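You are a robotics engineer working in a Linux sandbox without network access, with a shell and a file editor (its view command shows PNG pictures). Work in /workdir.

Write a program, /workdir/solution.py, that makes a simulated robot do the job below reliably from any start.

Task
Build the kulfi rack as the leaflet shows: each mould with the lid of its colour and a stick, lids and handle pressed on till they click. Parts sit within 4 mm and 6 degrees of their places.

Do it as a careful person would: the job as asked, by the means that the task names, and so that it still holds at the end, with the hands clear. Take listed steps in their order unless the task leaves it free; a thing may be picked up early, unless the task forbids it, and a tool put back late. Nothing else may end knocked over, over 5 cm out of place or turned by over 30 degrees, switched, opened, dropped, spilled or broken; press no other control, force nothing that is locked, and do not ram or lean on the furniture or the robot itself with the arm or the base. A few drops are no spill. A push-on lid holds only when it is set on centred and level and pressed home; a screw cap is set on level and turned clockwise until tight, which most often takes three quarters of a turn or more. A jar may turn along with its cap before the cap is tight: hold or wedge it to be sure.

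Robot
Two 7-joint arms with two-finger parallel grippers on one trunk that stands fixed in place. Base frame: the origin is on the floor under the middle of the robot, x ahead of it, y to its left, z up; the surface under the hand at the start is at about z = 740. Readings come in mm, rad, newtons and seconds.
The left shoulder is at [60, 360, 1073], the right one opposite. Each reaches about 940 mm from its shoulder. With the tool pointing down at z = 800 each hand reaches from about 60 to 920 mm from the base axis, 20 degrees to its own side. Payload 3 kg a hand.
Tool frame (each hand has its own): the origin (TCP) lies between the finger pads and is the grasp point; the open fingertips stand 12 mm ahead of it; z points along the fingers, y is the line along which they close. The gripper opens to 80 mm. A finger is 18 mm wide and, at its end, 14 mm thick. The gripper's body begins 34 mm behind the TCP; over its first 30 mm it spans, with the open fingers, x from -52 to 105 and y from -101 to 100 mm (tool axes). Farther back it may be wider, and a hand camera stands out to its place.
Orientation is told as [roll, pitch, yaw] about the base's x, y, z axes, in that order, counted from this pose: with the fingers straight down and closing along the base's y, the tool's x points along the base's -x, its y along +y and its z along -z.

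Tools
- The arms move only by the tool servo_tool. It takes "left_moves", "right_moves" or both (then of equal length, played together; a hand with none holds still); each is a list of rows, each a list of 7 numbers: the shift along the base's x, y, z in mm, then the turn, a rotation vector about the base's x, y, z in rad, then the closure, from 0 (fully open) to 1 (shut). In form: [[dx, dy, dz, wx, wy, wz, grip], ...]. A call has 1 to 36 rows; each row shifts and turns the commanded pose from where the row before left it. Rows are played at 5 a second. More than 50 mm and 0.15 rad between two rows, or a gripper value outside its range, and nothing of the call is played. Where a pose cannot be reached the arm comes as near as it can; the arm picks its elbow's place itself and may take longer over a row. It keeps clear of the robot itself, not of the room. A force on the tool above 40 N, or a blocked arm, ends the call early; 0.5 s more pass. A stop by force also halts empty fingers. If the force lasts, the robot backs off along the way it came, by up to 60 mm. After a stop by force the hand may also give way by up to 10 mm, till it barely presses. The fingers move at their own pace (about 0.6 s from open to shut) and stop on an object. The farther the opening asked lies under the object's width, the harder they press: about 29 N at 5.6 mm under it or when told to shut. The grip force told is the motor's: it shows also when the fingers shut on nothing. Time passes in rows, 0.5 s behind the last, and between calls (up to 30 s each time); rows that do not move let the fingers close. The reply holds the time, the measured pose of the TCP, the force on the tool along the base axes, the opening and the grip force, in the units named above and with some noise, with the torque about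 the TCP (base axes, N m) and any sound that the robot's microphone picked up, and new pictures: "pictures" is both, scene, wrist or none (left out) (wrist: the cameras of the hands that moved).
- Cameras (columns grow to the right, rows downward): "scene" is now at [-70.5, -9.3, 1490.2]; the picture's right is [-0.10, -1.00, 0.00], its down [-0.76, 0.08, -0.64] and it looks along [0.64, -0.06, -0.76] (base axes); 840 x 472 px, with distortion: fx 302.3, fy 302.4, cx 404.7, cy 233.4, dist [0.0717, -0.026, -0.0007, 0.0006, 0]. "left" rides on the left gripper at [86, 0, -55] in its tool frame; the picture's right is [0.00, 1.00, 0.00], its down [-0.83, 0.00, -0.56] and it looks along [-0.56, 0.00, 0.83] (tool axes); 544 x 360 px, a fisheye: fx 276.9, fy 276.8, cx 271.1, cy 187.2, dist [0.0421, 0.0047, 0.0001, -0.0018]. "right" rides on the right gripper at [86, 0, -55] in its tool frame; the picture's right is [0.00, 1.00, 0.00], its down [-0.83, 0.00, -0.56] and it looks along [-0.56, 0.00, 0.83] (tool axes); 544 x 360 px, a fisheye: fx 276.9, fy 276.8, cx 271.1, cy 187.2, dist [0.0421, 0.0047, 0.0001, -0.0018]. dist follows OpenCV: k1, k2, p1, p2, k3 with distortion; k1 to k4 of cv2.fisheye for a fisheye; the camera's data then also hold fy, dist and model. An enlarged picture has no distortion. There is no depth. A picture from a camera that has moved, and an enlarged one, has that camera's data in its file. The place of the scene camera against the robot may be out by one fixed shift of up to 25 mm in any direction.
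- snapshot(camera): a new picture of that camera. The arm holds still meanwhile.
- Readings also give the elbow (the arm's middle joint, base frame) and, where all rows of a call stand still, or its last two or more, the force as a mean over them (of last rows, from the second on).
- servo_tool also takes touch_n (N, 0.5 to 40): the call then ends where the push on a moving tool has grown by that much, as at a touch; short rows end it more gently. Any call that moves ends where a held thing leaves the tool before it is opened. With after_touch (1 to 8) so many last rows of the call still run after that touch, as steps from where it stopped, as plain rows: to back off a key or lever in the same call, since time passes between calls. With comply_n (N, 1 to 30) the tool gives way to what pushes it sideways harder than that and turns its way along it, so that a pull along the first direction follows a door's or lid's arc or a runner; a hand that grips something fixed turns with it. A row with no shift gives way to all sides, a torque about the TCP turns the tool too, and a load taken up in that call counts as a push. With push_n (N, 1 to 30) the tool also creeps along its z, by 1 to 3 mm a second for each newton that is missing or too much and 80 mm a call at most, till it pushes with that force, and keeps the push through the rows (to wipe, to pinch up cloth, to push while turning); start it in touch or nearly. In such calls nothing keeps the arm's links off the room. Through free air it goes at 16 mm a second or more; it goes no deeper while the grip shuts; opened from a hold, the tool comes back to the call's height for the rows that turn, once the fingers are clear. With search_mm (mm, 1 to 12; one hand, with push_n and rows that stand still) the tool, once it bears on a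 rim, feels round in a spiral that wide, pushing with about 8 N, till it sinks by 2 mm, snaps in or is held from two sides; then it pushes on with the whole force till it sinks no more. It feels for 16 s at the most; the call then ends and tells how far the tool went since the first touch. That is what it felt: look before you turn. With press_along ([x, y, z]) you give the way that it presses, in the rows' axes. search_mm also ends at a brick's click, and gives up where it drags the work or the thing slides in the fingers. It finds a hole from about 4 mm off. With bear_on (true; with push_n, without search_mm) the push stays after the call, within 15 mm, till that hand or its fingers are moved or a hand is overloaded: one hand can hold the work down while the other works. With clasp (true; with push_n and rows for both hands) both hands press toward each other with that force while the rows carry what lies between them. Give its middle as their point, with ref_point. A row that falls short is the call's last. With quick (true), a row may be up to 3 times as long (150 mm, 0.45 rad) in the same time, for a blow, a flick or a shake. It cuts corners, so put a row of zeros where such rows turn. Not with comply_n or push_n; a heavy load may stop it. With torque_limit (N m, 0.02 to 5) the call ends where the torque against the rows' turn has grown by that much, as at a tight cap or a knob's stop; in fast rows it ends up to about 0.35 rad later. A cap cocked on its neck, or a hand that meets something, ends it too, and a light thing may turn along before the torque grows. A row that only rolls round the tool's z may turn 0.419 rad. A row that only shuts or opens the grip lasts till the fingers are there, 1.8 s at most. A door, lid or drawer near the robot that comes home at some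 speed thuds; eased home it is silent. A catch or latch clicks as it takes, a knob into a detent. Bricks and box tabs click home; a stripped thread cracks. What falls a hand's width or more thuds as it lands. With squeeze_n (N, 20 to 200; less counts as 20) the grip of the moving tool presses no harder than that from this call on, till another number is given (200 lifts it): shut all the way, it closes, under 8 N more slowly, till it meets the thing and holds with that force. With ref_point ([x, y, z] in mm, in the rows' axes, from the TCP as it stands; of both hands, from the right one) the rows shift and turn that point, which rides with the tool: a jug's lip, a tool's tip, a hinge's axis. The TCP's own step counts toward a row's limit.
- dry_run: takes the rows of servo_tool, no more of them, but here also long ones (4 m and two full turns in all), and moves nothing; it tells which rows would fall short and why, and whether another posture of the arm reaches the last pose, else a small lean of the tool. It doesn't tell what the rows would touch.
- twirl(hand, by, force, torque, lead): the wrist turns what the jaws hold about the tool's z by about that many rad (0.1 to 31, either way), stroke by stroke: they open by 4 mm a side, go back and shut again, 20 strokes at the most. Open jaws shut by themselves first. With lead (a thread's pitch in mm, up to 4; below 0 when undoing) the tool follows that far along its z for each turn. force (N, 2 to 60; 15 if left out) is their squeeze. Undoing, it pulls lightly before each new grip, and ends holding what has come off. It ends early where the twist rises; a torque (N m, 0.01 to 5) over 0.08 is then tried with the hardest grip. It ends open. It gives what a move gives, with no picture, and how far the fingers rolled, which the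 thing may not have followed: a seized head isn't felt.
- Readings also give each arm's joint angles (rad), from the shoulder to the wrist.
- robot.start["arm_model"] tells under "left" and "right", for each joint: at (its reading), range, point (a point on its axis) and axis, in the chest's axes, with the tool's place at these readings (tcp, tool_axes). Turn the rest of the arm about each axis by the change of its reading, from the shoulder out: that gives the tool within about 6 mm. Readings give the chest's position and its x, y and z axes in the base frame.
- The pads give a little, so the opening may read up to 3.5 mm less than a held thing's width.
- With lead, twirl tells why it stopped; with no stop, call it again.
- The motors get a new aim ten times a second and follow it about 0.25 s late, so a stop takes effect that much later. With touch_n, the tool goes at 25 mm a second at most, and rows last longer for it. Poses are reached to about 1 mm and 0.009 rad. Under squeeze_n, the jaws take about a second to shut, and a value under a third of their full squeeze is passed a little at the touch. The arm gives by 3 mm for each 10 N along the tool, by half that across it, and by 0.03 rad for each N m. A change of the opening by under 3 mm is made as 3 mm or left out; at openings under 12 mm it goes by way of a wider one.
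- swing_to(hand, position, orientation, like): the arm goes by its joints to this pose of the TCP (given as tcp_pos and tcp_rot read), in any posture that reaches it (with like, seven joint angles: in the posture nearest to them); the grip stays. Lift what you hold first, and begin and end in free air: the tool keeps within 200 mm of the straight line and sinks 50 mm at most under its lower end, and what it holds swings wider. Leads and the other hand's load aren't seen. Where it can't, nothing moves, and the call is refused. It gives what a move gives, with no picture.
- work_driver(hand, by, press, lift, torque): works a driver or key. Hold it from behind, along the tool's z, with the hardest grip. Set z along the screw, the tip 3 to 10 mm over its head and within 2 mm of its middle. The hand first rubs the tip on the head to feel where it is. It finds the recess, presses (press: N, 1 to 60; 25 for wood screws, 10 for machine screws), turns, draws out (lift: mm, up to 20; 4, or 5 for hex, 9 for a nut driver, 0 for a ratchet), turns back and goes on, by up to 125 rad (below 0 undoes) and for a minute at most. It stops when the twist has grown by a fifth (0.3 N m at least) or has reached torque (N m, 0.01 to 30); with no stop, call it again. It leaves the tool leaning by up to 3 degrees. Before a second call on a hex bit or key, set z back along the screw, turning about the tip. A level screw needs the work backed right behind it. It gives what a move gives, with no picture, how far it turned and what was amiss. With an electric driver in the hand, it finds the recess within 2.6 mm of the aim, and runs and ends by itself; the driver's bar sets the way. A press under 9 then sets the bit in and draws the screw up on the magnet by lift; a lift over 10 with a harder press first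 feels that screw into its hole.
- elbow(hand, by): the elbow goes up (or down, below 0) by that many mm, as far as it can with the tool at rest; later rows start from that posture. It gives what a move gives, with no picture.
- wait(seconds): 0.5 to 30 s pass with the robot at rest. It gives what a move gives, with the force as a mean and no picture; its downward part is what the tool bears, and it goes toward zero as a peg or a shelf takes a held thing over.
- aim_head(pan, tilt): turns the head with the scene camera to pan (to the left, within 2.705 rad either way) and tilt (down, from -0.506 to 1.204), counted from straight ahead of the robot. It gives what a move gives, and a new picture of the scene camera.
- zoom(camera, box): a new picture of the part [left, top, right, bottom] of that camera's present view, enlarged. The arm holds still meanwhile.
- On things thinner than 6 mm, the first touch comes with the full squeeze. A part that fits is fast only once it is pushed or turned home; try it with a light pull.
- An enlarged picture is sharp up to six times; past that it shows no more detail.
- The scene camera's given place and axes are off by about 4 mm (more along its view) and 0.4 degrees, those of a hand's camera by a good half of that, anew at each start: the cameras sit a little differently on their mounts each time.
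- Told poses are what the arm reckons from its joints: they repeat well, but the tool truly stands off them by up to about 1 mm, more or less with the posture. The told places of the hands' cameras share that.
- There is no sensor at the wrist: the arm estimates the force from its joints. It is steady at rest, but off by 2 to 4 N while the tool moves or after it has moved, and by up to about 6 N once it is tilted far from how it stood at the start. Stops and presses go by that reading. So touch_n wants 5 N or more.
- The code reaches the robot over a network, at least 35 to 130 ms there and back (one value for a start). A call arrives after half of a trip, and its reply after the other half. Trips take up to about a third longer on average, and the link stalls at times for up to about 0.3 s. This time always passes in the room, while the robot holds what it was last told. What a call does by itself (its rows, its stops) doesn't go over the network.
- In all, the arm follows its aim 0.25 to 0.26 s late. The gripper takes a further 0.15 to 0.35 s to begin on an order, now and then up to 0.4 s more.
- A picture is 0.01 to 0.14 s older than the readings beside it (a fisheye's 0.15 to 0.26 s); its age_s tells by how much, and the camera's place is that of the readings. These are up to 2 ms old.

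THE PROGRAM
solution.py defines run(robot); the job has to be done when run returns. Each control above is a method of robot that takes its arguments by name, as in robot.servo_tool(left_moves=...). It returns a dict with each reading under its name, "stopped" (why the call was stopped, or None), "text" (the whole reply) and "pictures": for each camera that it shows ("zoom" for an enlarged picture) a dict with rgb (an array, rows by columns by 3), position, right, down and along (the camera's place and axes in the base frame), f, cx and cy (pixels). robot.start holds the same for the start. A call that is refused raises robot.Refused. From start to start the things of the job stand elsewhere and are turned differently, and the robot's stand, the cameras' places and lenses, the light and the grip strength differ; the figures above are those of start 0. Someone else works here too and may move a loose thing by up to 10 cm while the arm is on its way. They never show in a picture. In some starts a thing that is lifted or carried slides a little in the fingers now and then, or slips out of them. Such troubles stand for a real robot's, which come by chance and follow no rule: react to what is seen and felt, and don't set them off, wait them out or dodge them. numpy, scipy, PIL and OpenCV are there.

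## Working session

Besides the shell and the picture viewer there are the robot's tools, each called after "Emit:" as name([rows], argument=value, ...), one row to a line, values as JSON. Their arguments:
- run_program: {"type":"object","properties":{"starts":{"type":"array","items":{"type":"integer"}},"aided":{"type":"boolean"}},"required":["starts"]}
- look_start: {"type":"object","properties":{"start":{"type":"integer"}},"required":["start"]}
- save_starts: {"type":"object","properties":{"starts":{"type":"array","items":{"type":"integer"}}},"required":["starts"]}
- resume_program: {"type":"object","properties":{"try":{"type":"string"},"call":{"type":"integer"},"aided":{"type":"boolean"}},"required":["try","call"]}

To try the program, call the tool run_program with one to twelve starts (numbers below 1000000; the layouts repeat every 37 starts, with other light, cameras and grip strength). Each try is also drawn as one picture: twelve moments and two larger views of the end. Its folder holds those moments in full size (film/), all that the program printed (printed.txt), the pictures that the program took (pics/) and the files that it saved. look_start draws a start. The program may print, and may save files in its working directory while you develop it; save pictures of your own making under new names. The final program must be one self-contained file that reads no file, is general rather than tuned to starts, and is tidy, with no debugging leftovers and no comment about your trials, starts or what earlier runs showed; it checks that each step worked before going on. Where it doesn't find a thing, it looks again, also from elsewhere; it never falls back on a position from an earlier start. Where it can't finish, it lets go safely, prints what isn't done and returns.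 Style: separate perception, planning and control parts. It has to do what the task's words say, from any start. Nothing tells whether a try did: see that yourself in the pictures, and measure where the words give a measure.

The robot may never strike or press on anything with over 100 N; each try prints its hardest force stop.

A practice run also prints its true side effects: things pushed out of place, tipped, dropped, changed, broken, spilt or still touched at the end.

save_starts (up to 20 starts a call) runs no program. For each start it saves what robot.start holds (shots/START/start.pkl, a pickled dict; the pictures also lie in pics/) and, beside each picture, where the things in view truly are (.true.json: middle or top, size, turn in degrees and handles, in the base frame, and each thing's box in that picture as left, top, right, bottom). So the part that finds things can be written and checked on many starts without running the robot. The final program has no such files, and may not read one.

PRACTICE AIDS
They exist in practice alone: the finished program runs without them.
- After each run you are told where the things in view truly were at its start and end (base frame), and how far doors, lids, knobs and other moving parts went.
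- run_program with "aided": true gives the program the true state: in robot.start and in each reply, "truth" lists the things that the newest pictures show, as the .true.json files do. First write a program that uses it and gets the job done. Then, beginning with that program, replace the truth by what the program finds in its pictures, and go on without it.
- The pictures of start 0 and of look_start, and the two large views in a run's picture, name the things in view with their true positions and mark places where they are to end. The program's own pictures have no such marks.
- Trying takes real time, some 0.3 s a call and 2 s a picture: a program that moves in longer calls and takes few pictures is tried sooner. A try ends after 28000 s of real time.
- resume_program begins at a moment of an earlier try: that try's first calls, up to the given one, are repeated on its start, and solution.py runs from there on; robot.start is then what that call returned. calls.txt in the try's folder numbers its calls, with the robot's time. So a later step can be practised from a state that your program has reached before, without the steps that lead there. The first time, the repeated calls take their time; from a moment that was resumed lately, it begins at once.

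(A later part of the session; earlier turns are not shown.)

```bash
cd /workdir && sed -n 1,400p src/d_plan.py
```

```text
# ======================================================================================
# Planning: what an arm can reach, and where it may go
# ======================================================================================

SIDES = {"left": 1, "right": -1}
FINGERS_DOWN = np.diag([-1.0, 1, -1, 1])
UPPER_ARM, FOREARM, WRIST_OFFSET, WRIST_TO_TCP = 326.6, 392.8, 88.0, 207.0
FOREARM_KINK = 12 * DEG
HAND_CAMERA = (86, 0, -55)
MEETING = (470, 0, 1150)    # where one hand gives a part to the other
SWEEP = 65      # length of the straight way by which a hand comes to a part and leaves it


def shoulder_of(side):
    return np.array([60.0, 360.0 * SIDES[side], 1073.0])


def nearest_first(point):
    """The sides, beginning with that of the arm that is nearer to a point."""
    return sorted(SIDES, key=lambda side: np.linalg.norm(point - shoulder_of(side)))


def excess(*terms):
    """The sum of the squares of those terms that are above zero."""
    return (np.maximum(terms, 0) ** 2).sum(0)


def posture(side, tools):
    """Rough posture of an arm, elbow up: flange, wrist, elbow and the wrist's three angles."""
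    shoulder, axis, across = shoulder_of(side), tools[..., :3, 2], tools[..., :3, 0]
    flange = tools[..., :3, 3] - WRIST_TO_TCP * axis
    inward = shoulder + 150 * UP - flange
    back = unit(inward - dot(inward, axis)[..., None] * axis)
    wrist = flange + WRIST_OFFSET * back
    span, along = np.linalg.norm(wrist - shoulder, axis=-1, keepdims=True), unit(wrist - shoulder)
    ahead = np.clip((span ** 2 + UPPER_ARM ** 2 - FOREARM ** 2) / (2 * span), -300, UPPER_ARM)
    normal = unit(np.cross(UP, along))
    aside = np.sqrt(UPPER_ARM ** 2 - ahead ** 2)
    elbow = shoulder + ahead * along + aside * np.cross(along, normal)
    line = unit(wrist - elbow)
    forearm = np.cos(FOREARM_KINK) * line + np.sin(FOREARM_KINK) * np.cross(normal, line)
    twist = np.arccos(np.clip(dot(np.cross(axis, back), normal), -1, 1))
    bend = np.arctan2(-dot(forearm, back), dot(forearm, axis))
    roll = np.arctan2(-dot(np.cross(back, across), axis), dot(back, across))
    return flange, wrist, elbow, (twist, bend, wrap(roll + 45 * DEG * SIDES[side]))


def heading(side, tools):
    """The tool's turn about the vertical, counted so that the wrist needs no full turn."""
    offset = tools[..., :3, 3] - shoulder_of(side)
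    near = np.arctan2(offset[..., 1], offset[..., 0]) - 45 * DEG * SIDES[side]
    near += posture(side, tools)[3][2]
    turn = np.arctan2(-tools[..., 1, 0] - tools[..., 0, 1], tools[..., 1, 1] - tools[..., 0, 0])
    return near + wrap(turn - near)


def strain(side, tools):
    """How awkward tool poses are for an arm; infinite where they are out of reach."""
    flange, wrist, _, angles = posture(side, tools)
    twist, bend, roll = np.array(angles) / DEG
    axis, offset = tools[..., :3, 2], wrist - shoulder_of(side)
    span, outward = np.linalg.norm(offset, axis=-1), unit(offset * (1, 1, 0))
    tilt = np.arccos(np.clip(-axis[..., 2], -1, 1)) / DEG
    cost = excess((span - 650) / 22, (320 - dot(offset, outward)) / 30, (twist - 90) / 25,
                  -bend / 10, (abs(roll) - 125) / 20, abs(roll) / 170, tilt / 35,
                  abs(dot(axis, np.cross(UP, outward))) / 0.45, -dot(axis, outward) / 0.4,
                  (100 - SIDES[side] * tools[..., 1, 3]) / 170)
    within = (span > 230) & (span < UPPER_ARM + FOREARM - 1) & (tilt < 95)
    within &= np.linalg.norm(flange - shoulder_of(side) * (1, -1, 1), axis=-1) > 190
    return np.where(within & (twist < 150) & (bend > -25) & (abs(roll) < 158), cost, np.inf)


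def between(side, start, goal, shares):
    """Poses on the way from start to goal: straight, but not too close by the shoulder."""
    ends = []
    for pose in (start, goal):
        turn = heading(side, pose)
        tilt = Rotation.from_matrix((upright(0, 0, 0, -turn) @ pose @ FINGERS_DOWN)[:3, :3])
        ends.append(np.r_[pose[:3, 3] - shoulder_of(side), turn, tilt.as_rotvec()])
    rows = ends[0] + np.asarray(shares)[:, None] * (ends[1] - ends[0])
    least = np.interp(shares, (0, 1), [min(np.hypot(*end[:2]), 380) for end in ends])
    rows[:, :2] *= np.maximum(least / np.hypot(*rows[:, :2].T), 1)[:, None]
    poses = np.tile(np.eye(4), (len(rows), 1, 1))
    turns = Rotation.from_rotvec(rows[:, 3:4] * UP) * Rotation.from_rotvec(rows[:, 4:])
    poses[:, :3, :3], poses[:, :3, 3] = turns.as_matrix(), rows[:, :3] + shoulder_of(side)
    return poses @ FINGERS_DOWN


def in_steps(side, start, goal, length, turn, gently=False):
    """The way from start to goal in steps of at most this length and this turn."""
    fine = np.linspace(0, 1, 41)
    poses = between(side, start, goal, fine)
    lengths = np.linalg.norm(np.diff(poses[:, :3, 3], axis=0), axis=1)
    turns = Rotation.from_matrix(poses[1:, :3, :3] @ poses[:-1, :3, :3].transpose(0, 2, 1))
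    efforts = np.r_[0, np.cumsum(np.maximum(lengths / length, turns.magnitude() / turn))]
    shares = np.linspace(0, 1, int(efforts[-1] * (np.pi / 2 if gently else 1)) + 2)[1:]
    if gently:
        shares = (1 - np.cos(np.pi * shares)) / 2
    return list(between(side, start, goal, np.interp(shares * efforts[-1], efforts, fine)))


def plane_gaps(tool, opening, plane=ON_TABLE):
    """How far the nearest corner of the fingers, and of the rest of the hand, is from a plane."""
    tool = np.linalg.inv(plane) @ tool
    return [(carry(tool, boxes.mean(1))[:, 2]
             - (boxes[:, 1] - boxes[:, 0]) / 2 @ abs(tool[2, :3])).min()
            for boxes in (finger_boxes(opening), HAND_BODY)]


class Obstacles:
    """What a hand has to keep clear of: the wall, and the things as a cloud of small balls."""

    def __init__(self, world, *left_out):
        things, self.wall = world.others(*left_out), world.wall
        self.balls = np.vstack([thing.balls() for thing in things] + [[0, 0, 0, 0]])
        self.tree = cKDTree(self.balls[:, :3])
        self.unsure = any(thing.lost for thing in things)

    def hand_gaps(self, tool, opening, way=None):
        """Least distance of the fingers and of the hand's body, also as they leave by a way."""
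        balls = self.balls[self.tree.query_ball_point(carry(tool, (0, 0, -110)), 260)]
        if way is not None:
            ahead = balls[(balls[:, :3] - tool[:3, 3]) @ way > 20]
            balls = np.vstack([balls] + [ahead - np.r_[gone * way, 0] for gone in (18, 40, SWEEP)])
        local = inside_frame(tool, balls[:, :3])
        close = (abs(local - (28, 0, -140)) < (105, 125, 175)).all(1)
        to_wall = np.minimum(plane_gaps(tool, opening, self.wall), 40)
        return [np.min(box_distance(boxes, local[close]) - balls[close, 3], initial=most)
                for boxes, most in zip((finger_boxes(opening), HAND_BODY), to_wall)]

    def gaps(self, points):
        """How far each point is from the nearest thing or from the wall."""
        return np.minimum(self.tree.query(points)[0], inside_frame(self.wall, points)[..., 2])

    def arm_gap(self, side, tool):
        flange, wrist, elbow, _ = posture(side, tool)
        hinge = 75 * unit(np.cross(tool[:3, 2], wrist - flange))
        spine = np.vstack([flange, wrist + hinge, wrist - hinge, np.linspace(wrist, elbow, 8)])
        return min(self.gaps(spine).min(), spine[:, 2].min() - TABLE) - 56

    def crowding(self, side, tool, opening, way):
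        """How tight it is for a hand that comes and leaves by this way; infinite if too tight."""
        fingers, body = self.hand_gaps(tool, opening, way)
        low, arm = plane_gaps(tool, opening)[1], self.arm_gap(side, tool)
        if fingers < 1 or body < 2.5 or low < 8 or arm < 0:
            return np.inf
        return excess((14 - fingers) / 4.5, (16 - body) / 4.5, (45 - low) / 18, (55 - arm) / 12)

    def let_pass(self, side, tool, opening, load):
        """Whether the hand may travel here. The load is a thing posed in the tool's frame."""
        lowest, headroom = plane_gaps(tool, opening)[0], 95
        if load is not None:
            balls = replace(load, pose=tool @ load.pose).balls()
            lowest, headroom = min(lowest, balls[:, 2].min() - TABLE), 50
            if np.min(self.gaps(balls[:, :3]) - balls[:, 3]) < 16:
                return False
        return (lowest > (150 if self.unsure else headroom)
                and min(self.hand_gaps(tool, opening)) > 14 and self.arm_gap(side, tool) > 17)


def plan_route(side, start, goal, obstacles, opening, load=None):
    """Corner poses of the lowest clear way: straight up, across and straight down."""
    for level in np.arange(min(start[2, 3], goal[2, 3]), 1200, 15):
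        rise, fall = [raised(pose, max(level - pose[2, 3], 0)) for pose in (start, goal)]
        way = [rise, *in_steps(side, rise, fall, 15, 0.12)]
        if all(obstacles.let_pass(side, tool, opening, load) for tool in way):
            break
    return [rise, fall, goal]


def at_most(count, plans):
    return itertools.islice(plans, count)


def by_cost(plan):
    return plan.cost


def best_first(candidates, work_out):
    """Yields plans by rising cost. Each candidate begins with a cost that its plan can't beat."""
    ready = []
    for candidate in sorted(candidates, key=lambda candidate: candidate[0]):
        if candidate[0] == np.inf:
            break
        while ready and ready[0].cost <= candidate[0]:
            yield ready.pop(0)
        plan = work_out(*candidate)
        if plan is not None and plan.cost < np.inf:
            ready = sorted([*ready, plan], key=by_cost)
    yield from ready


@dataclass
class Lookout:
    cost: float
    side: str
    tool: np.ndarray


def plan_lookouts(point, sides, obstacles, blockers, eyes, opening, load):
    """Poses from which a hand's camera sees a point from another side than these eyes did.

    The sides are the arms that may go, each with a cost of its own.
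    """
    def work_out(cost, side, tool):
        sight_line = np.linspace(carry(tool, HAND_CAMERA), point + 25 * UP, 100)
        if any(thing.contains(sight_line).any() for thing in blockers):
            cost += 40
        if obstacles.let_pass(side, tool, opening, load):
            return Lookout(cost + obstacles.crowding(side, tool, opening, UP), side, tool)
        return None

    used = np.array([np.arctan2(eye[1] - point[1], eye[0] - point[0]) for eye in eyes])
    yaws = [yaw for yaw in np.arange(0, 360, 20) * DEG
            if all(abs(wrap(yaw + np.pi - used)) > 50 * DEG)]
    stands = [(back / 25 + (height - 235) / 20,
               upright(*point[:2], TABLE + height, yaw) @ FINGERS_DOWN @ make_pose((back, 0, 0)))
              for yaw, back, height in itertools.product(yaws, (40, 115, 190), (235, 310))]
    return best_first([(cost + sides[side] + strain(side, tool), side, tool)
                       for side in sides for cost, tool in stands], work_out)


# ======================================================================================
# Planning: how a part is taken and set down
# ======================================================================================

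@dataclass(eq=False)
class Grip:
    """A way to hold a part: the tool's pose and the line that the pads press on, in its frame."""
    pose: np.ndarray
    line: np.ndarray
    width: float        # between the closed fingers
    opening: float      # between the fingers as they come and leave
    slants: bool        # whether they may come and leave along their length
    cost: float = 0.0

    def bite(self, pose):
        """How much of the line lies well inside the pads if the tool has this pose."""
        x, _, z = inside_frame(pose, self.line).T
        return np.clip(np.minimum(9 - abs(x), 10 - abs(z - 2)) / 4, 0, 1).sum()


def grips_on(shape, frame, line, width, opening, pitches, rolls=(0,), shallow=0, slants=False):
    """The grips about a frame that leave the hand's body clear of the part itself.

    Slanting fingers stop short of the frame's origin by up to the shallow length.
    """
    line = np.linspace(*line, int(np.linalg.norm(np.subtract(*line))) + 1)
    grips = []
    for pitch, roll in itertools.product(np.radians(pitches), np.radians(rolls)):
        pose = (frame @ make_pose(turn=(roll, 0, 0)) @ make_pose(turn=(0, pitch, 0))
                @ FINGERS_DOWN @ make_pose((0, 0, -shallow * abs(np.sin(pitch)))))
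        gaps = box_distance(HAND_BODY, inside_frame(pose, shape.balls[:, :3])) - shape.balls[:, 3]
        if gaps.min() > 3:
            grips.append(Grip(pose, line, width, opening, slants))
    return grips


def grips_on_axis(shape, height, low, high, width, opening, steepest=91, shallow=0):
    return grips_on(shape, upright(0, 0, height), [(0, 0, low), (0, 0, high)], width, opening,
                    np.arange(-steepest, steepest + 1, 7), shallow=shallow)


def spins(step):
    return np.array([upright(0, 0, 0, turn * DEG) for turn in np.arange(0, 360, step)])


@dataclass(eq=False)
class Kind:
    """How a kind of part is taken and put in."""
    shape: Shape
    grips: list
    spins: np.ndarray       # the turns that leave the part as it is
    rests: list             # the stances in which it may be put aside
    depth: float            # by which it goes into its seat
    hover: float            # height over its seat from which both are looked at
    slack: float = 3.0      # by which it may stand high before it is pressed
    snaps: bool = False


STICK_WIDTH = 4.9
BAR = [(-40, 0, BAR_HEIGHT), (40, 0, BAR_HEIGHT)]
SOCKET = [(PIN_PLACES[1], 0, 1), (PIN_PLACES[1], 0, 21)]

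POSTS = Kind(POST, grips_on_axis(POST, 40, 17, 47, 18, 36), spins(7.5),
             [POST_STANDING, POST_LYING], depth=16, hover=45)
DECKS = Kind(
    DECK,
    [replace(grip, cost=abs(x) / 3) for x in (0, -54, 54)
     for grip in grips_on(DECK, upright(x, 0, 4, np.pi / 2), [(x, 0, 0), (x, 0, 5)], 14.3, 30,
                          np.arange(-35, 36, 3.5), slants=True)],
    spins(180), [DECK_FLAT], depth=18, hover=50)
MOULDS = Kind(MOULD, grips_on_axis(MOULD, 74, 60, 85, 41, 62, shallow=8), spins(7.5),
              [MOULD_STANDING, MOULD_LYING], depth=53, hover=85)
LIDS = Kind(LID, grips_on_axis(LID, 6, 0, 11, 47, 64, steepest=175), spins(7.5),
            [LID_FLAT], depth=8, hover=50, slack=4, snaps=True)
STICKS = Kind(STICK, grips_on_axis(STICK, 117, 0, 125, STICK_WIDTH, 22),
              np.vstack([spins(7.5), spins(7.5) @ make_pose((0, 0, 125), (np.pi, 0, 0))]),
              [STICK_LYING], depth=91, hover=125, slack=8)
HANDLES = Kind(
    HANDLE,
    grips_on(HANDLE, upright(0, 0, BAR_HEIGHT), BAR, 15.3, 36, (-14, -7, 0, 7, 14), (-24, 24))
    + grips_on(HANDLE, upright(0, 0, BAR_HEIGHT), BAR, 15.3, 30, (-14, 0, 14),
               (-90, -82, -68, -54, -40, 40, 54, 68, 82, 90))
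    + [grip for turn in (-np.pi / 2, np.pi / 2)
       for grip in grips_on(HANDLE, upright(PIN_PLACES[1], 0, 12, turn), SOCKET, 17.6, 34,
                            (-105, -90, -75, 75, 90, 105))],
    spins(180), [HANDLE_STANDING, HANDLE_LYING], depth=14, hover=45, slack=7, snaps=True)
KINDS = {kind.shape: kind for kind in (POSTS, DECKS, MOULDS, LIDS, STICKS, HANDLES)}


@dataclass
class Reach:
    """A tool pose at a part, the way by which the open hand leaves, and the part's spin."""
    cost: float
    tool: np.ndarray
    way: np.ndarray
    spin: np.ndarray


def way_in(thing, reach):
    """The pose from which a hand closes in on a part, and the one from which it looks first."""
    level = reach.tool[2, 3]
    clear = max(thing.points[:, 2].max() - level, 0) + 22 if reach.way is UP else SWEEP
    entry = shifted(reach.tool, clear * reach.way)
    return entry, raised(entry, max(level + 45 + 0.45 * span_of(thing) - entry[2, 3], 0))


def spun_tools(side, kind, pose, tool_in_part):
    """The tool's poses for all spins of a part at this pose, and their strain, also lifted."""
    tools = pose @ kind.spins @ tool_in_part
    costs = np.maximum(strain(side, tools), strain(side, raised(tools, 90)))
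    if kind.shape.round:
        costs[abs(tools[:, 2, 1]) > 0.08] = np.inf
    sight = unit(tools[:, :3, :3] @ HAND_CAMERA + 40 * UP)
    return costs + excess((0.5 - sight[:, 2]) / 0.17), tools


def reach_for(side, grip, obstacles, cost, tool, spin):
    """The reach at this tool pose, by the less crowded of the ways that are open to it."""
    along = -tool[:3, 2]
    ways = [along] if abs(tool[2, 1]) > 0.45 else [UP, along][:1 + grip.slants]
    costs = [cost + obstacles.crowding(side, tool, grip.opening, way) + 3 * (way is not UP)
             for way in ways]
    return Reach(min(costs), tool, ways[np.argmin(costs)], spin)


def plan_picks(side, kind, grip, pose, obstacles):
    """The reaches that take a part with this grip, the fingers clear of what it rests on."""
    def work_out(cost, tool, spin):
        rise = unit(UP - tool[2, 1] * tool[:3, 1])
        lack = (0.5 if grip.width < 20 else 1.5) - plane_gaps(tool, grip.opening)[0]
        for height in max(lack, 0) / max(rise[2], 0.3) + np.arange(0, 9, 2):
            lifted = shifted(tool, height * rise)
            if obstacles.hand_gaps(lifted, grip.opening)[0] > 2:
                break
        bite = grip.bite(np.linalg.inv(pose @ spin) @ lifted)
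        if bite < 0.6:
            return None
        return reach_for(side, grip, obstacles, cost + excess((7 - bite) / 1.7), lifted, spin)

    return best_first(zip(*spun_tools(side, kind, pose, grip.pose), kind.spins), work_out)


def plan_placings(side, kind, grip, hold, start, goal, obstacles):
    """The reaches that bring a part, held so, to its goal from this pose of the tool."""
    def work_out(cost, tool, spin):
        on_the_way = between(side, raised(start, 80), raised(tool, 60), (0.25, 0.5, 0.75))
        cost += min(strain(side, on_the_way).max(), 60) / 3
        return reach_for(side, grip, obstacles, cost, tool, spin)

    costs, tools = spun_tools(side, kind, goal, np.linalg.inv(hold))
    costs += abs(heading(side, tools) - heading(side, start))
    return best_first(zip(costs, tools, kind.spins), work_out)


@dataclass
class Transfer:
    """A way to take a thing, and to bring it to a goal: its seat, or a place to put it aside."""
    cost: float
    thing: Thing
    side: str
    grip: Grip
    pick: Reach
    goal: np.ndarray = None
    place: Reach = None
    aside: bool = False

    @property
    def hold(self):
        return np.linalg.inv(self.pick.tool) @ self.thing.pose @ self.pick.spin


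class Pickup:
    """Plans what can be done with a thing where it is. Grips that failed before cost more."""

    def __init__(self, thing, obstacles, failures):
        self.thing, self.kind = thing, KINDS[thing.shape]
        self.obstacles, self.failures = obstacles, failures
        self.taking = functools.cache(self._taking)
```

```bash
cd /workdir && sed -n 401,700p src/d_plan.py
```

```text
        self.options = [(grip.cost + self.least_strain(side, grip, thing.pose), side, grip)
                        for side in SIDES for grip in self.kind.grips]

    def least_strain(self, side, grip, pose):
        return spun_tools(side, self.kind, pose, grip.pose)[0].min()

    def _taking(self, side, grip):
        pick = next(plan_picks(side, self.kind, grip, self.thing.pose, self.obstacles), None)
        more = grip.cost + 8 * self.failures[self.thing, side, grip]
        return pick and Transfer(pick.cost + more, self.thing, side, grip, pick)

    def takings(self):
        """The ways to take the thing, with no goal yet, the best first."""
        return best_first(self.options, lambda _, side, grip: self.taking(side, grip))

    def transfers(self, goal, onward=0.0):
        """The transfers to a goal, the best first. A mere rest has the cost of going onward."""
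        def work_out(_, side, grip):
            plan = self.taking(side, grip)
            place = plan and next(plan_placings(side, self.kind, grip, plan.hold, plan.pick.tool,
                                                goal, self.obstacles), None)
            return place and replace(plan, cost=onward + plan.cost + place.cost, goal=goal,
                                     place=place, aside=onward > 0)

        return best_first([(onward + cost + self.least_strain(side, grip, goal), side, grip)
                           for cost, side, grip in self.options if cost < np.inf], work_out)

    def detours(self, world, goal):
        """The transfers to rests from which the goal can be reached, the best first."""
        rests = []
        for pose in rest_poses(world, self.thing, goal, self.obstacles) * any(self.takings()):
            onward = Pickup(replace(self.thing, pose=pose), self.obstacles, Counter())
            rests += [(plan.cost + 15, pose) for plan in at_most(1, onward.transfers(goal))]
        rests.sort(key=lambda rest: rest[0])
        return heapq.merge(*[self.transfers(pose, cost) for cost, pose in rests[:24]], key=by_cost)


def is_free(thing, obstacles):
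    """Whether a hand has room enough to take a thing."""
    return any(plan.cost < 35 for plan in at_most(1, Pickup(thing, obstacles, Counter()).takings()))


def free_places(world, thing, turned, goal, obstacles):
    """A few poses, turned as given, in which a thing has room on the table near its goal."""
    steps = np.arange(-450, 451, 18)
    places = spread(goal[0, 3] + steps, goal[1, 3] + steps, [0])
    places = places[world.overhang(places) < 0]
    outline = carry(turned, thing.shape.balls[:, :3])
    points = places[:, None] + outline[::max(1, len(outline) // 40)]
    room = obstacles.gaps(points).min(1)
    merit = np.minimum(room, 90) - 0.1 * np.linalg.norm((places - goal[:3, 3])[:, :2], axis=1)
    merit[(room < 16) | (world.overhang(points).max(1) > 15)] = -np.inf
    for _ in range(4):
        best = merit.argmax()
        if merit[best] > -np.inf:
            yield shifted(turned, places[best])
        merit[np.linalg.norm(places - places[best], axis=1) < 110] = -np.inf


def rest_poses(world, thing, goal, obstacles):
    """Poses in which a thing can be put aside on the table."""
    return [pose for stance in KINDS[thing.shape].rests
            for yaw in yaw_of(goal) + np.arange(0, stance.turn or 0.1, 30 * DEG)
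            for pose in free_places(world, thing, upright(0, 0, 0, yaw) @ stance.rest, goal,
                                    obstacles)]


def plan_handovers(giver, taker, hold):
    """Poses of both tools in which an overturned lid passes from one hand to the other.

    Each comes with the taker's grip. The fingers of the two hands close across each other.
    """
    tips = np.array([make_pose(MEETING, (SIDES[giver] * tip * DEG, 0, 0))
                     for tip in range(70, 111, 10)])
    lids = (tips[:, None] @ spins(15)).reshape(-1, 4, 4)
    gives, closing = lids @ np.linalg.inv(hold), np.arctan2(hold[1, 1], hold[1, 0])
    options = []
    for grip, turn in itertools.product(LIDS.grips, (0, np.pi)):
        if grip.pose[2, 2] < -np.cos(20 * DEG):
            takes = lids @ upright(0, 0, 0, closing + turn) @ grip.pose
            costs = strain(giver, gives) + strain(taker, takes)
            options += zip(costs, gives, takes, itertools.repeat(grip))
    options.sort(key=lambda option: option[0])
    return [option[1:] for option in options if option[0] < np.inf]


# ======================================================================================
# Planning: raking a part out of a tight place, with a stick
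# ======================================================================================

CELL = 2.5          # of the maps of the table
RUN_UP = 12         # how far from a part the rake comes down
RAKE_HOVER = 120    # the height from which it comes down
RAKE_LEANS = [make_pose(turn=lean * DEG * np.array([np.cos(a), np.sin(a), 0]))
              for lean in (0, 15, 28, 40) for a in np.arange(0, 360 if lean else 1, 45) * DEG]


def can_be_raked(thing):
    return thing.shape.round and bool(thing.points[:, 2].max() < TABLE + 65)


def discs_of(thing):
    """A round part as seen from above: the centres and the radii of a row of discs."""
    wall = thing.shape.solids[0].wall
    radius, length = wall[:, 1].max(), wall[-1, 0]
    if abs(thing.pose[2, 2]) > 0.7:
        return thing.middle[None], np.array([radius])
    levels = np.linspace(0.7 * radius, length - 0.7 * radius, 11)
    return carry(thing.pose, spread([0], [0], levels)), np.interp(levels, *wall.T)


class Floor:
    """Maps of the table round a part.

    They tell how far it is to what stops the part (clearance), to what stops a hand that takes it
    (room), and to a place with room all round (distance).
    """

    def __init__(self, world, thing):
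        steps = CELL * np.arange(-160, 161)
        self.corner = thing.middle[:2] + steps[0]
        places = spread(steps, steps, [0]).reshape(len(steps), -1, 3) + thing.middle * (1, 1, 0)
        others, balls = world.others(thing), thing.balls()
        self.level = max((balls[:, 2] - balls[:, 3]).min(), TABLE)
        to_wall, overhang = inside_frame(world.wall, places)[..., 2], world.overhang(places)
        taken = (to_wall < 0) | (overhang > 60)
        for other, level in itertools.product(others, np.linspace(self.level + 2.5,
                                                                  balls[:, 2].max(), 3)):
            taken |= other.contains(places + level * UP)
        self.clearance = CELL * (ndimage.distance_transform_edt(~taken) - 0.5
                                 - (ndimage.distance_transform_edt(taken) - 1) * taken)

        points = np.vstack([other.points for other in others])
        tall = points[abs(points[:, 2] - thing.middle[2] - 90) < 60, :2]
        self.room = np.minimum(cKDTree(tall).query(places[..., :2])[0], to_wall)
        room = np.min([self.room, 175 - overhang, self.clearance + 75], axis=0)
        span = np.min([np.linalg.norm((places - shoulder_of(side))[..., :2], axis=-1)
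                       for side in SIDES], axis=0)
        self.distance = 4 * np.maximum(125 - room, 0) + 2 * np.maximum(span - 680, 0)
        toll = 10 * CELL * (self.clearance < discs_of(thing)[1].min() - 3)
        lengths = CELL * np.hypot(*np.mgrid[-1:2, -1:2])
        for _ in steps[::2]:
            nearby = ndimage.grey_erosion(self.distance, structure=-lengths)
            self.distance = np.minimum(self.distance, nearby + toll)

    def read(self, chart, points):
        cells = np.moveaxis(points[..., :2] - self.corner, -1, 0) / CELL
        return ndimage.map_coordinates(chart, cells, order=1, mode="nearest")

    def tightness(self, thing):
        """Roughly how much room a hand lacks that takes the part from above."""
        kind = KINDS[thing.shape]
        frames = thing.pose @ kind.spins @ make_pose(kind.grips[0].pose[:3, 3] * UP)
        frames = frames[abs(frames[:, 2, 1]) < 0.08][::1 + 3 * (abs(thing.pose[2, 2]) > 0.7)]
        across = frames[:, None, :3, 1] * np.linspace(-1, 1, 9)[:, None]
        body = self.read(self.room, frames[:, None, :3, 3] + 85 * across) - 30
        fingers = self.read(self.clearance,
                            frames[:, None, :3, 3] + (kind.grips[0].opening / 2 + 7) * across) - 7
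        return max(-np.minimum(body, fingers).min(1).max(), 0)

    def way_to_go(self, thing):
        distance = self.read(self.distance, discs_of(thing)[0]).mean()
        return min(distance, 8 * self.tightness(thing)) + 0.2 * distance


@dataclass
class Stroke:
    """A push on a part: where the rake meets it, which way and how far, and the part after it.

    The rake's pose is that of its tip, set down before the run-up.
    """
    cost: float
    contact: np.ndarray
    way: np.ndarray
    length: float
    after: Thing
    rake: np.ndarray = None

    def tool(self, hold):
        """The tool's pose before the run-up, if the rake has this pose in it."""
        tip = hold if hold[2, 2] < 0 else hold @ make_pose((0, 0, 125), (np.pi, 0, 0))
        return self.rake @ np.linalg.inv(tip)

    @property
    def shift(self):
        return ((self.contact - self.rake[:3, 3]) @ self.way + self.length) * self.way


def pushes_on(thing):
    """Points at which to push a round part, each with the inward normal there."""
    centres, radii = discs_of(thing)
    if len(centres) == 1:
        return [(centres[0] - radii[0] * way, way) for way in spins(15)[:, :3, 0]]
    ends = carry(thing.pose, spread([0], [0], thing.shape.solids[0].wall[[0, -1], 0]))
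    along = unit((ends[1] - ends[0]) * (1, 1, 0))
    return [(ends[0], along), (ends[1], -along)] * (thing.shape is not STICK) + [
        (centres[n] - radii[n] * way, way)
        for n in (1, 5, 9) for way in (np.cross(UP, along), np.cross(along, UP))]


def follow_push(floor, thing, contact, normal, skew):
    """Yields ever longer strokes that push a part so. It swings about the rake and along walls."""
    centres, radii = discs_of(thing)
    way = carry(upright(0, 0, 0, skew), normal)
    lever = (contact - centres.mean(0)) * (1, 1, 0)
    inertia = lever @ lever + centres[:, :2].var(0).sum() + radii.mean() ** 2 / 2
    least = np.minimum(radii - 2, floor.read(floor.clearance, centres) - 0.5)
    least[least < radii - 7] = -np.inf
    turn = 0.0
    for length in range(5, 91, 5):
        turn += 5 * np.cross(carry(upright(0, 0, 0, turn), lever), way)[2] / inertia
        for turn in turn + np.array([0, 1, -1, 2, -2, 3.5, -3.5, 5, -5]) * DEG:
            motion = upright(*(contact + length * way), turn) @ make_pose(-contact)
            if all(floor.read(floor.clearance, carry(motion, centres)) > least):
                break
        else:
            return
        if (abs(skew - turn) > 35 * DEG
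                or floor.read(floor.clearance, contact[None] + (length - 2.5) * way) < 2):
            return
        yield Stroke(25 + 0.15 * length + 25 * abs(skew) + 15 * abs(turn), contact, way, length,
                     replace(thing, pose=motion @ thing.pose))


class Raking:
    """Plans how a part is pushed to where it can be taken.

    The rake is a stick, and the hold is its pose in the tool of the arm on this side.
    """

    def __init__(self, world, thing, rake, side, hold):
        self.thing, self.side, self.hold = thing, side, hold
        self.floor, self.obstacles = Floor(world, thing), Obstacles(world, thing, rake)

    def rake_poses(self, stroke):
        """Yields the stroke with poses of the rake that keep it and the hand clear, best first."""
        def work_out(cost, rake):
            posed = replace(stroke, rake=rake)
            for share in (0, 0.5, 1):
                tool = shifted(posed.tool(self.hold), share * posed.shift)
                cost += self.obstacles.crowding(self.side, tool, STICK_WIDTH, UP) / 3
                if cost == np.inf:
                    return None
            return replace(posed, cost=stroke.cost + cost)

        height, candidates = stroke.contact[2] - self.floor.level, []
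        run = np.arange(0, stroke.length + RUN_UP, 4)[:, None] * stroke.way
        rise = spread([0], [0], range(0, 160, 8))
        for lean in RAKE_LEANS:
            slope = lean[:3, 2] / lean[2, 2]
            run_up = RUN_UP + height * abs(slope @ stroke.way)
            rake = shifted(lean, stroke.contact - height * slope - run_up * stroke.way)
            shaft = carry(rake, spread([0], [0], range(16, 110, 6)))[:, None]
            if (self.floor.read(self.floor.clearance, rake[:3, 3] + run).min() > 2 and
                    self.obstacles.gaps(shaft + np.vstack([run, rise, rise + run[-1]])).min() > 6):
                tools = replace(stroke, rake=rake @ spins(15)).tool(self.hold)
                strains = [strain(self.side, shifted(tools, shift))
                           for shift in (0 * UP, RAKE_HOVER * UP, run[-1])]
                candidates += zip(np.max(strains, axis=0) + (lean_of(lean) / 0.25) ** 2,
                                  rake @ spins(15))
        return best_first(candidates, work_out)

    def strokes_on(self, thing):
        for (contact, normal), skew in itertools.product(pushes_on(thing), (-18, 0, 18)):
            yield from list(follow_push(self.floor, thing, contact, normal, skew * DEG))[::-3]

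    def series(self):
        """Yields series of strokes after which the part can be taken, the likeliest first."""
        queue, seen, order = [], set(), itertools.count()

        def enter(strokes):
            cost = sum(map(by_cost, strokes)) + 1.5 * self.floor.way_to_go(strokes[-1].after)
            heapq.heappush(queue, (cost, next(order), strokes))

        for stroke in self.strokes_on(self.thing):
            enter([stroke])
        while queue and len(seen) < 100:
            *before, last = heapq.heappop(queue)[2]
            place = tuple(np.round(discs_of(last.after)[0][[0, -1], :2].ravel() / 12))
            if place in seen:
                continue
            if last.rake is None:
                for stroke in at_most(1, self.rake_poses(last)):
                    enter([*before, stroke])
                continue
            seen.add(place)
            if self.floor.tightness(last.after) < 6 and is_free(last.after, self.obstacles):
                yield [*before, last]
            for stroke in self.strokes_on(last.after):
                enter([*before, last, stroke])
```

```bash
cd /workdir/dev && cat debug.py refit.py fits.py ev.sh x_drop.py; cat t35.py; cat ../build.sh; du -sh ../runs; df -h /workdir | tail -1
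```

```text
# ---- practice logging (never part of the final program)
import builtins, json, os, pickle, time, traceback
np.set_printoptions(precision=1, suppress=True, linewidth=200)
LOG = open("log.txt", "w"); STATE = {"t": 0, "n": 0, "truth": [], "pic": 0}
def log(*a): builtins.print("%5.0f" % STATE["t"], *a, file=LOG, flush=True)
def print(*a): log("**", *a)
JOINTS = []
class Spy:
    def __init__(s, r): s.r = r; s.start = r.start; s.Refused = r.Refused
    def __getattr__(s, name):
        def call(**k):
            out = getattr(s.r, name)(**k); STATE["n"] += 1; STATE["t"] = out.get("time_s") or STATE["t"]
            if out.get("pictures"):
                T = out.get("truth") or []; STATE["truth"] = T["things"] if isinstance(T, dict) else T
                for p in out["pictures"].values(): p["_truth"] = STATE["truth"]; p["_call"] = STATE["n"]
            extra = [l for l in out["text"].split("\n") if not l.startswith(("left_", "right_", "time_s", "chest", "head pan", "pictures", "truth", "left joints", "right joints"))]
            extra = [l.replace("the force on the tool changed by as much as was asked", "TOUCH").split("; the commanded pose")[0] for l in extra if not l.startswith("stops so far")]
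            if name == "servo_tool":
                h = "left" if "left_moves" in k else "right"; JOINTS.append((STATE["n"], h, out[h + "_tcp_pos"], out[h + "_tcp_rot"], out[h + "_joint angles"], out[h + "_elbow"], out[h + "_wrist_torque"], out[h + "_finger_force"]))
                log("   #%d" % STATE["n"], h[0], len(k[h + "_moves"]), {a: b for a, b in k.items() if "moves" not in a} or "", np.array(out[h + "_tcp_pos"]), np.degrees(out[h + "_tcp_rot"]), "F", np.array(out[h + "_wrist_force"]), "gap", out[h + "_finger_gap"], *extra)
            elif name not in ("zoom", "snapshot") and "every row is in reach" not in out["text"]: log("   #%d" % STATE["n"], name, *extra)
            return out
        return call
FITS = []
_measure = measure
def measure(views, thing, freedom, others=(), tries=3):
    fit = _measure(views, thing, freedom, others, tries)
    new = replace(thing, pose=fit.pose); key = thing.name.split()[-1]
    T = [t for t in views[0].picture.get("_truth", []) if t["name"].endswith(key) and thing.colour in t["name"]]
    mid = carry(fit.pose, (0, 0, {"post": 34, "deck": 2.5, "mould": 42.5, "lid": 9.5, "stick": 62.5, "base": 13}.get(key, 0)))
    t = min(T, key=lambda t: np.linalg.norm(t["centre"] - mid)) if T else None
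    who = traceback.extract_stack()[-2].name
    log(" fit%d" % len(FITS), who, thing.name, "q%.2f" % fit.quality, "d", new.middle - thing.middle, "lean %.1f" % (lean_of(fit.pose) / DEG), "dyaw %.1f" % (wrap(yaw_of(fit.pose) - yaw_of(thing.pose)) / DEG), *(("ERR", mid - t["centre"], "tilt", t["tilt"]) if t else ()))
    FITS.append(dict(name=thing.name, colour=thing.colour, calls=[v.picture["_call"] for v in views], cams=[v.pose for v in views], positions=[np.array(v.picture["position"]) for v in views], fs=[v.picture["f"] for v in views], cxs=[(v.picture["cx"], v.picture["cy"]) for v in views], before=thing.pose, pose=fit.pose, q=fit.quality, freedom=(freedom.frame, freedom.ranges, freedom.sigmas), truth=t,
                     others=[(o.name, o.pose) for o in others], fingers=[[(f.pose, f.gap) for f in v.fingers] for v in views],
                     riders=[(o.name, np.linalg.inv(o.carrier.pose) @ o.pose) for o in STATE["world"].things if o.carrier and o.carrier.name == thing.name and o.lost_at is None]))
    return fit
def wrap_method(cls, name, before=None, after=None):
    old = getattr(cls, name)
    def new(self, *a, **k):
        if before: before(self, *a, **k)
        out = old(self, *a, **k)
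        if after: after(self, out, *a, **k)
        return out
    setattr(cls, name, new)
def tag(p): return "%s%+d%s:%.0f%s" % (p.side[0], round(np.degrees(np.arctan2(p.grip.pose[2, 0], -p.grip.pose[2, 2]))), "/" if p.pick.way[2] < 1 else "", p.cost, " ASIDE %s" % p.goal[:3, 3] if p.aside else "")
wrap_method(Builder, "build", before=lambda s: STATE.update(world=s.world, builder=s))
wrap_method(Builder, "transfer", before=lambda s, seat, p: log("STEP", seat.name, tag(p), p.thing.middle))
wrap_method(Builder, "rake_out", before=lambda s, t, p: log("** STEP RAKE", t.name, t.middle, tag(p)))
wrap_method(Handler, "hand_over", before=lambda s: log("** STEP HANDOVER"))
_series = Raking.series
def series(self):
    for out in _series(self):
        log("SERIES", *["[c%.0f at %s way %s len %d lean %.0f -> %s]" % (k.cost, k.contact, k.way * 10, k.length, lean_of(k.rake) / DEG, k.after.middle) for k in out]); yield out
Raking.series = series
wrap_method(Observer, "locate", before=lambda s, t, e: log("** locate", t.name, t.lost_at), after=lambda s, out, t, e: log("** located", t.name, out, t.middle, "lean %.0f" % (lean_of(t.pose) / DEG)))
wrap_method(Observer, "calibrate", after=lambda s, out, side, deck: log("CAL", side, s.crew.arms[side].correction[:3, 3], Rotation.from_matrix(s.crew.arms[side].correction[:3, :3]).as_rotvec() / DEG, "head", s.head.shift))
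wrap_method(Crew, "untwist", before=lambda s: log("** untwist", s.arm.side, np.degrees(s.arm.joints)))
_run = run
def run(robot):
    t0 = time.time()
    try: _run(Spy(robot))
    except Exception: log("** CRASH", traceback.format_exc()); builtins.print(traceback.format_exc()[-700:])
    pickle.dump(FITS, open("fits.pkl", "wb")); pickle.dump(JOINTS, open("joints.pkl", "wb")); log("real %.0f s" % (time.time() - t0)); LOG.close()
    builtins.print(*[l[:110] for l in open("log.txt").read().splitlines() if "**" in l][-6:], sep="\n")
from fits import *
import re
def recorded(runs,who,key):
    for run in sorted(sum([glob.glob('/workdir/runs/'+r+'_start*') for r in runs],[])):
        try: F=pickle.load(open(run+'/fits.pkl','rb'))
        except FileNotFoundError: continue
        for l in open(run+'/log.txt'):
            m=re.search(r' fit(\d+) (\w+) ',l)
            if m and m[2]==who and F[int(m[1])]['name'].endswith(key): yield run,int(m[1]),F[int(m[1])]
from util import *
import pickle, os
def shape_of(S,name):
    return dict(post=S.POST,deck=S.DECK,mould=S.MOULD,lid=S.LID,stick=S.STICK,base=S.BASE,handle=S.HANDLE,holder=S.HOLDER,leaflet=S.LEAFLET,prop=S.LEAFLET_PROP,tray=S.TRAY)[name.split()[-1]]
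_idx={}
def views_of(S,run,f):
    if run not in _idx:
        _idx[run]=[(p,json.load(open(p))) for p in sorted(glob.glob(run+'/pics/*.json')) if 'true' not in p]
    out=[]
    for n,(pos,ff,cam) in enumerate(zip(f['positions'],f['fs'],f['cams'])):
        c=[(np.abs(np.array(d['position'])-pos).sum()+abs(d['f']-ff)+(abs(d['cx']-f['cxs'][n][0])+abs(d['cy']-f['cxs'][n][1])),p) for p,d in _idx[run]]
        c.sort(key=lambda a:a[0]); best=[p for e,p in c if e<c[0][0]+1e-6]
        v=S.View(load(best[min(n,len(best)-1)][:-5]),fingers=[S.Fingers(*x) for x in f['fingers'][n]]); v.pose=cam; out.append(v)
    return out
def others_of(S,f): return [S.Thing(n,shape_of(S,n),p) for n,p in f['others']]
def get(S,run,i):
    f=pickle.load(open(run+'/fits.pkl','rb'))[i]; W=S.World(); t=W.add(f['name'],shape_of(S,f['name']),f['pose'],f['colour'])
    for n,p in f['riders']: W.add(n,shape_of(S,n),t.pose@p,carrier=t)
    return f,views_of(S,run,f),W.assembly(t),others_of(S,f)
if __name__=='__main__':
    S=module(); ims=[]
    for a in sys.argv[1:]:
        if 'start' in a: run='/workdir/runs/'+a; continue
        f,vs,t,o=get(S,run,int(a))
        for v in vs: ims.append(draw(S,v,[(t,o)],2,'%s %s %s q%.2f'%(run.split('start')[1],a,t.name,f['q']),crop=490))
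    sheet(ims,3)
#!/bin/bash
# events of a run
for d in /workdir/runs/$1_start${2:-*}; do echo "== ${d##*/} $(tail -1 $d/log.txt)"; grep -E "\*\*|SERIES" $d/log.txt | grep -vE "untwist|locate[d ]|slipped out" | sed 's/  */ /g; s/\*\* //' | cut -c1-${3:-130}; done


# ---- practice only: drops on purpose, to test the recovery
RNG = np.random.default_rng(int(time.time() * 1000) % 2 ** 31)
CHANCE = {"post": .3, "deck": .25, "mould": .3, "lid": .3, "stick": .3, "handle": .7}
DROP = {"left": None, "count": Counter()}
def _armed(self, out, thing, grip, spin):
    DROP["left"] = None
    if RNG.uniform() < CHANCE[thing.name.split()[-1]] and DROP["count"][thing] < 1 and not STATE.get("raking"):
        DROP["left"] = RNG.uniform()
wrap_method(Arm, "grasp", after=_armed)
_play = Arm.play
def play(self, poses, **options):
    if self.part and DROP["left"] is not None and not options and len(poses) > 3:
        first = self.way_out is not None
        if first and DROP["left"] > .25: return _play(self, poses, **options)
        k = int(len(poses) * (.5 + 2 * DROP["left"] if first else (DROP["left"] - .25) / .75))
        DROP["left"] = None; DROP["count"][self.part] += 1; thing = self.part
        poses = poses[:k + 3]
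        if len(poses) > 30: _play(self, poses[:-30]); poses = poses[-30:]
        rows = self.rows(poses)
        for r in rows[self.side + "_moves"][-4:]: r[6] = 1 - (self.grip.width + 5) / 80
        self.read(self.robot.servo_tool(**rows)); self.aim = self.pose
        self.robot.wait(seconds=1)
        self.read(self.robot.servo_tool(**self.rows([self.aim] * 3)))
        log("** DROPPED", thing.name, self.carried.middle, "gap", self.gap)
        self.check_grip("")
        return _play(self, [poses[-1]])
    return _play(self, poses, **options)
Arm.play = play
def _where(self, out, t, e):
    key = t.name.split()[-1]; B = np.linalg.inv(self.world.all_of(BASE)[0].pose)
    T = [u for u in STATE["truth"] if u["name"].endswith(key) and t.colour in u["name"]]
    u = min(T, key=lambda u: np.linalg.norm(u["centre"] - t.middle)) if T else None
    L = B @ t.pose
    log("** LANDED", t.name, out, carry(B, t.middle), "lean %.0f" % (lean_of(t.pose) / DEG), "dir %.0f" % (np.degrees(np.arctan2(L[1, 2], L[0, 2])) % 180), *(("TRUE", carry(B, u["centre"]), u["tilt"]) if u else ()))
    WORLDS.append([(o.name, o.pose) for o in self.world.things] + [self.world.things.index(t)])
    pickle.dump(WORLDS, open("worlds.pkl", "wb"))
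WORLDS = []
wrap_method(Observer, "locate", after=_where)
def build(self):
    STATE.update(world=self.world, builder=self)
    self.observer.survey()
    self.steps = leaflet_steps(self.world)
    while seats := self.due_seats():
        live = [seat for seat in seats if seat.patience > 0 and seat.ready]
        if not live:
            log("** SKIP", [s.name for s in seats])
            self.steps = [[s for s in step if s not in seats] for step in self.steps]
            continue
        self.attempt(live)
Builder.build = build
_choose = Builder.choose_rake
def choose_rake(self, seats):
    try: return _choose(self, seats)
    except Setback:
        for s in seats: s.patience = 0
        raise
Builder.choose_rake = choose_rake
_run2 = run
def run(robot):
    builtins_print, builtins.print = builtins.print, (lambda *a, **k: builtins_print(*a, **k) if "file" in k else None)
    _run2(robot)
    builtins.print = builtins_print
wrap_method(Builder, "rake_out", before=lambda s, t, p: STATE.update(raking=True))
wrap_method(Builder, "attempt", before=lambda s, seats: STATE.update(raking=False))
from refit import *
S=module()
new=S.Shape([S.Lathe([(0,1.6),(1.5,2.5),(123.5,2.5),(125,1.6)],[(0,1.6),(1.5,2.5),(123.5,2.5),(125,1.6)])],3)
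new2=S.Shape([S.Lathe([(0,1.6),(1.5,2.5),(123.5,2.5),(125,1.6)],[(0,1.6),(125,1.6)])],3)
R=[]
for run,i,f in recorded(['026','028','029'],'sight','stick'):
    if f['truth'] is None or abs(f['before'][2,2])<.9: continue
    vs=views_of(S,run,f); o=others_of(S,f); row=[]
    for shape,mode in((S.STICK,0),(S.STICK,1),(new,1),(new2,1)):
        t=S.Thing('stick',shape,f['before'])
        fr=S.Freedom(*f['freedom']) if mode==0 else S.Freedom(S.make_pose(t.middle-45*S.UP),(4,4,0,.06,.06,0),(3,3,.3,.04,.04,1e-3))
        fit=S.measure(vs,t,fr,o); e=S.carry(fit.pose,(0,0,62.5))-f['truth']['centre']; row+=[fit.quality,np.hypot(*e[:2]),S.lean_of(fit.pose)/S.DEG-f['truth']['tilt']]
    R.append(row)
    if max(row[1::3])>2: print(run[-12:],i,np.array(row))
R=np.array(R); print(len(R)); print(np.median(abs(R),0)); print(R.min(0)); print(abs(R).max(0))
#!/bin/bash
# ./build.sh [debug [extra files]]
cd /workdir; cat src/*.py > solution.py
if [ "$1" = debug ]; then cat dev/debug.py "${@:2}" >> solution.py; fi
python3 -m py_compile solution.py && wc -l solution.py
3.5G	../runs
/dev/vda        252G  5.1G   77G   7% /
```

```bash
cd /workdir/dev && for s in 3 7; do echo == $s; ./ev.sh 030 $s | head -60; done
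```

```text
== 3
== 030_start3   791 real 886 s
 749 LANDED post True [-153.2 162.8 35.7] lean 9 dir 113 TRUE [-122.2 0.3 43.2] 0
 775 right post: the fingers have no room at the post
 786 right post: no part can be brought there
 786 SKIP ['right post']
 786 SKIP ['deck']
 786 SKIP ['orange mould', 'green mould', 'pink mould', 'purple mould']
 786 SKIP ['orange lid', 'green lid', 'pink lid', 'purple lid']
 786 SKIP ['orange stick', 'green stick', 'pink stick', 'purple stick']
 786 SKIP ['handle']
 791 The rack is built.
== 7
== 030_start7   520 real 672 s
 216 LANDED post True [182.7 158.9 42.2] lean 0 dir 160 TRUE [182. 158.5 42.3] 0
 252 LANDED post True [183.2 159.4 42.1] lean 0 dir 166 TRUE [182.7 157.8 42.3] 0
 323 DROPPED deck [602. -38.7 900.3] gap 0.0
 505 LANDED deck True [ 33.7 -132.4 6.7] lean 0 dir 46 TRUE [14.6 15.9 63.9] 27
 516 deck: no part can be brought there
 516 SKIP ['deck']
 516 SKIP ['orange mould', 'green mould', 'pink mould', 'purple mould']
 516 SKIP ['orange lid', 'green lid', 'pink lid', 'purple lid']
 516 SKIP ['orange stick', 'green stick', 'pink stick', 'purple stick']
 516 SKIP ['handle']
 520 The rack is built.
```

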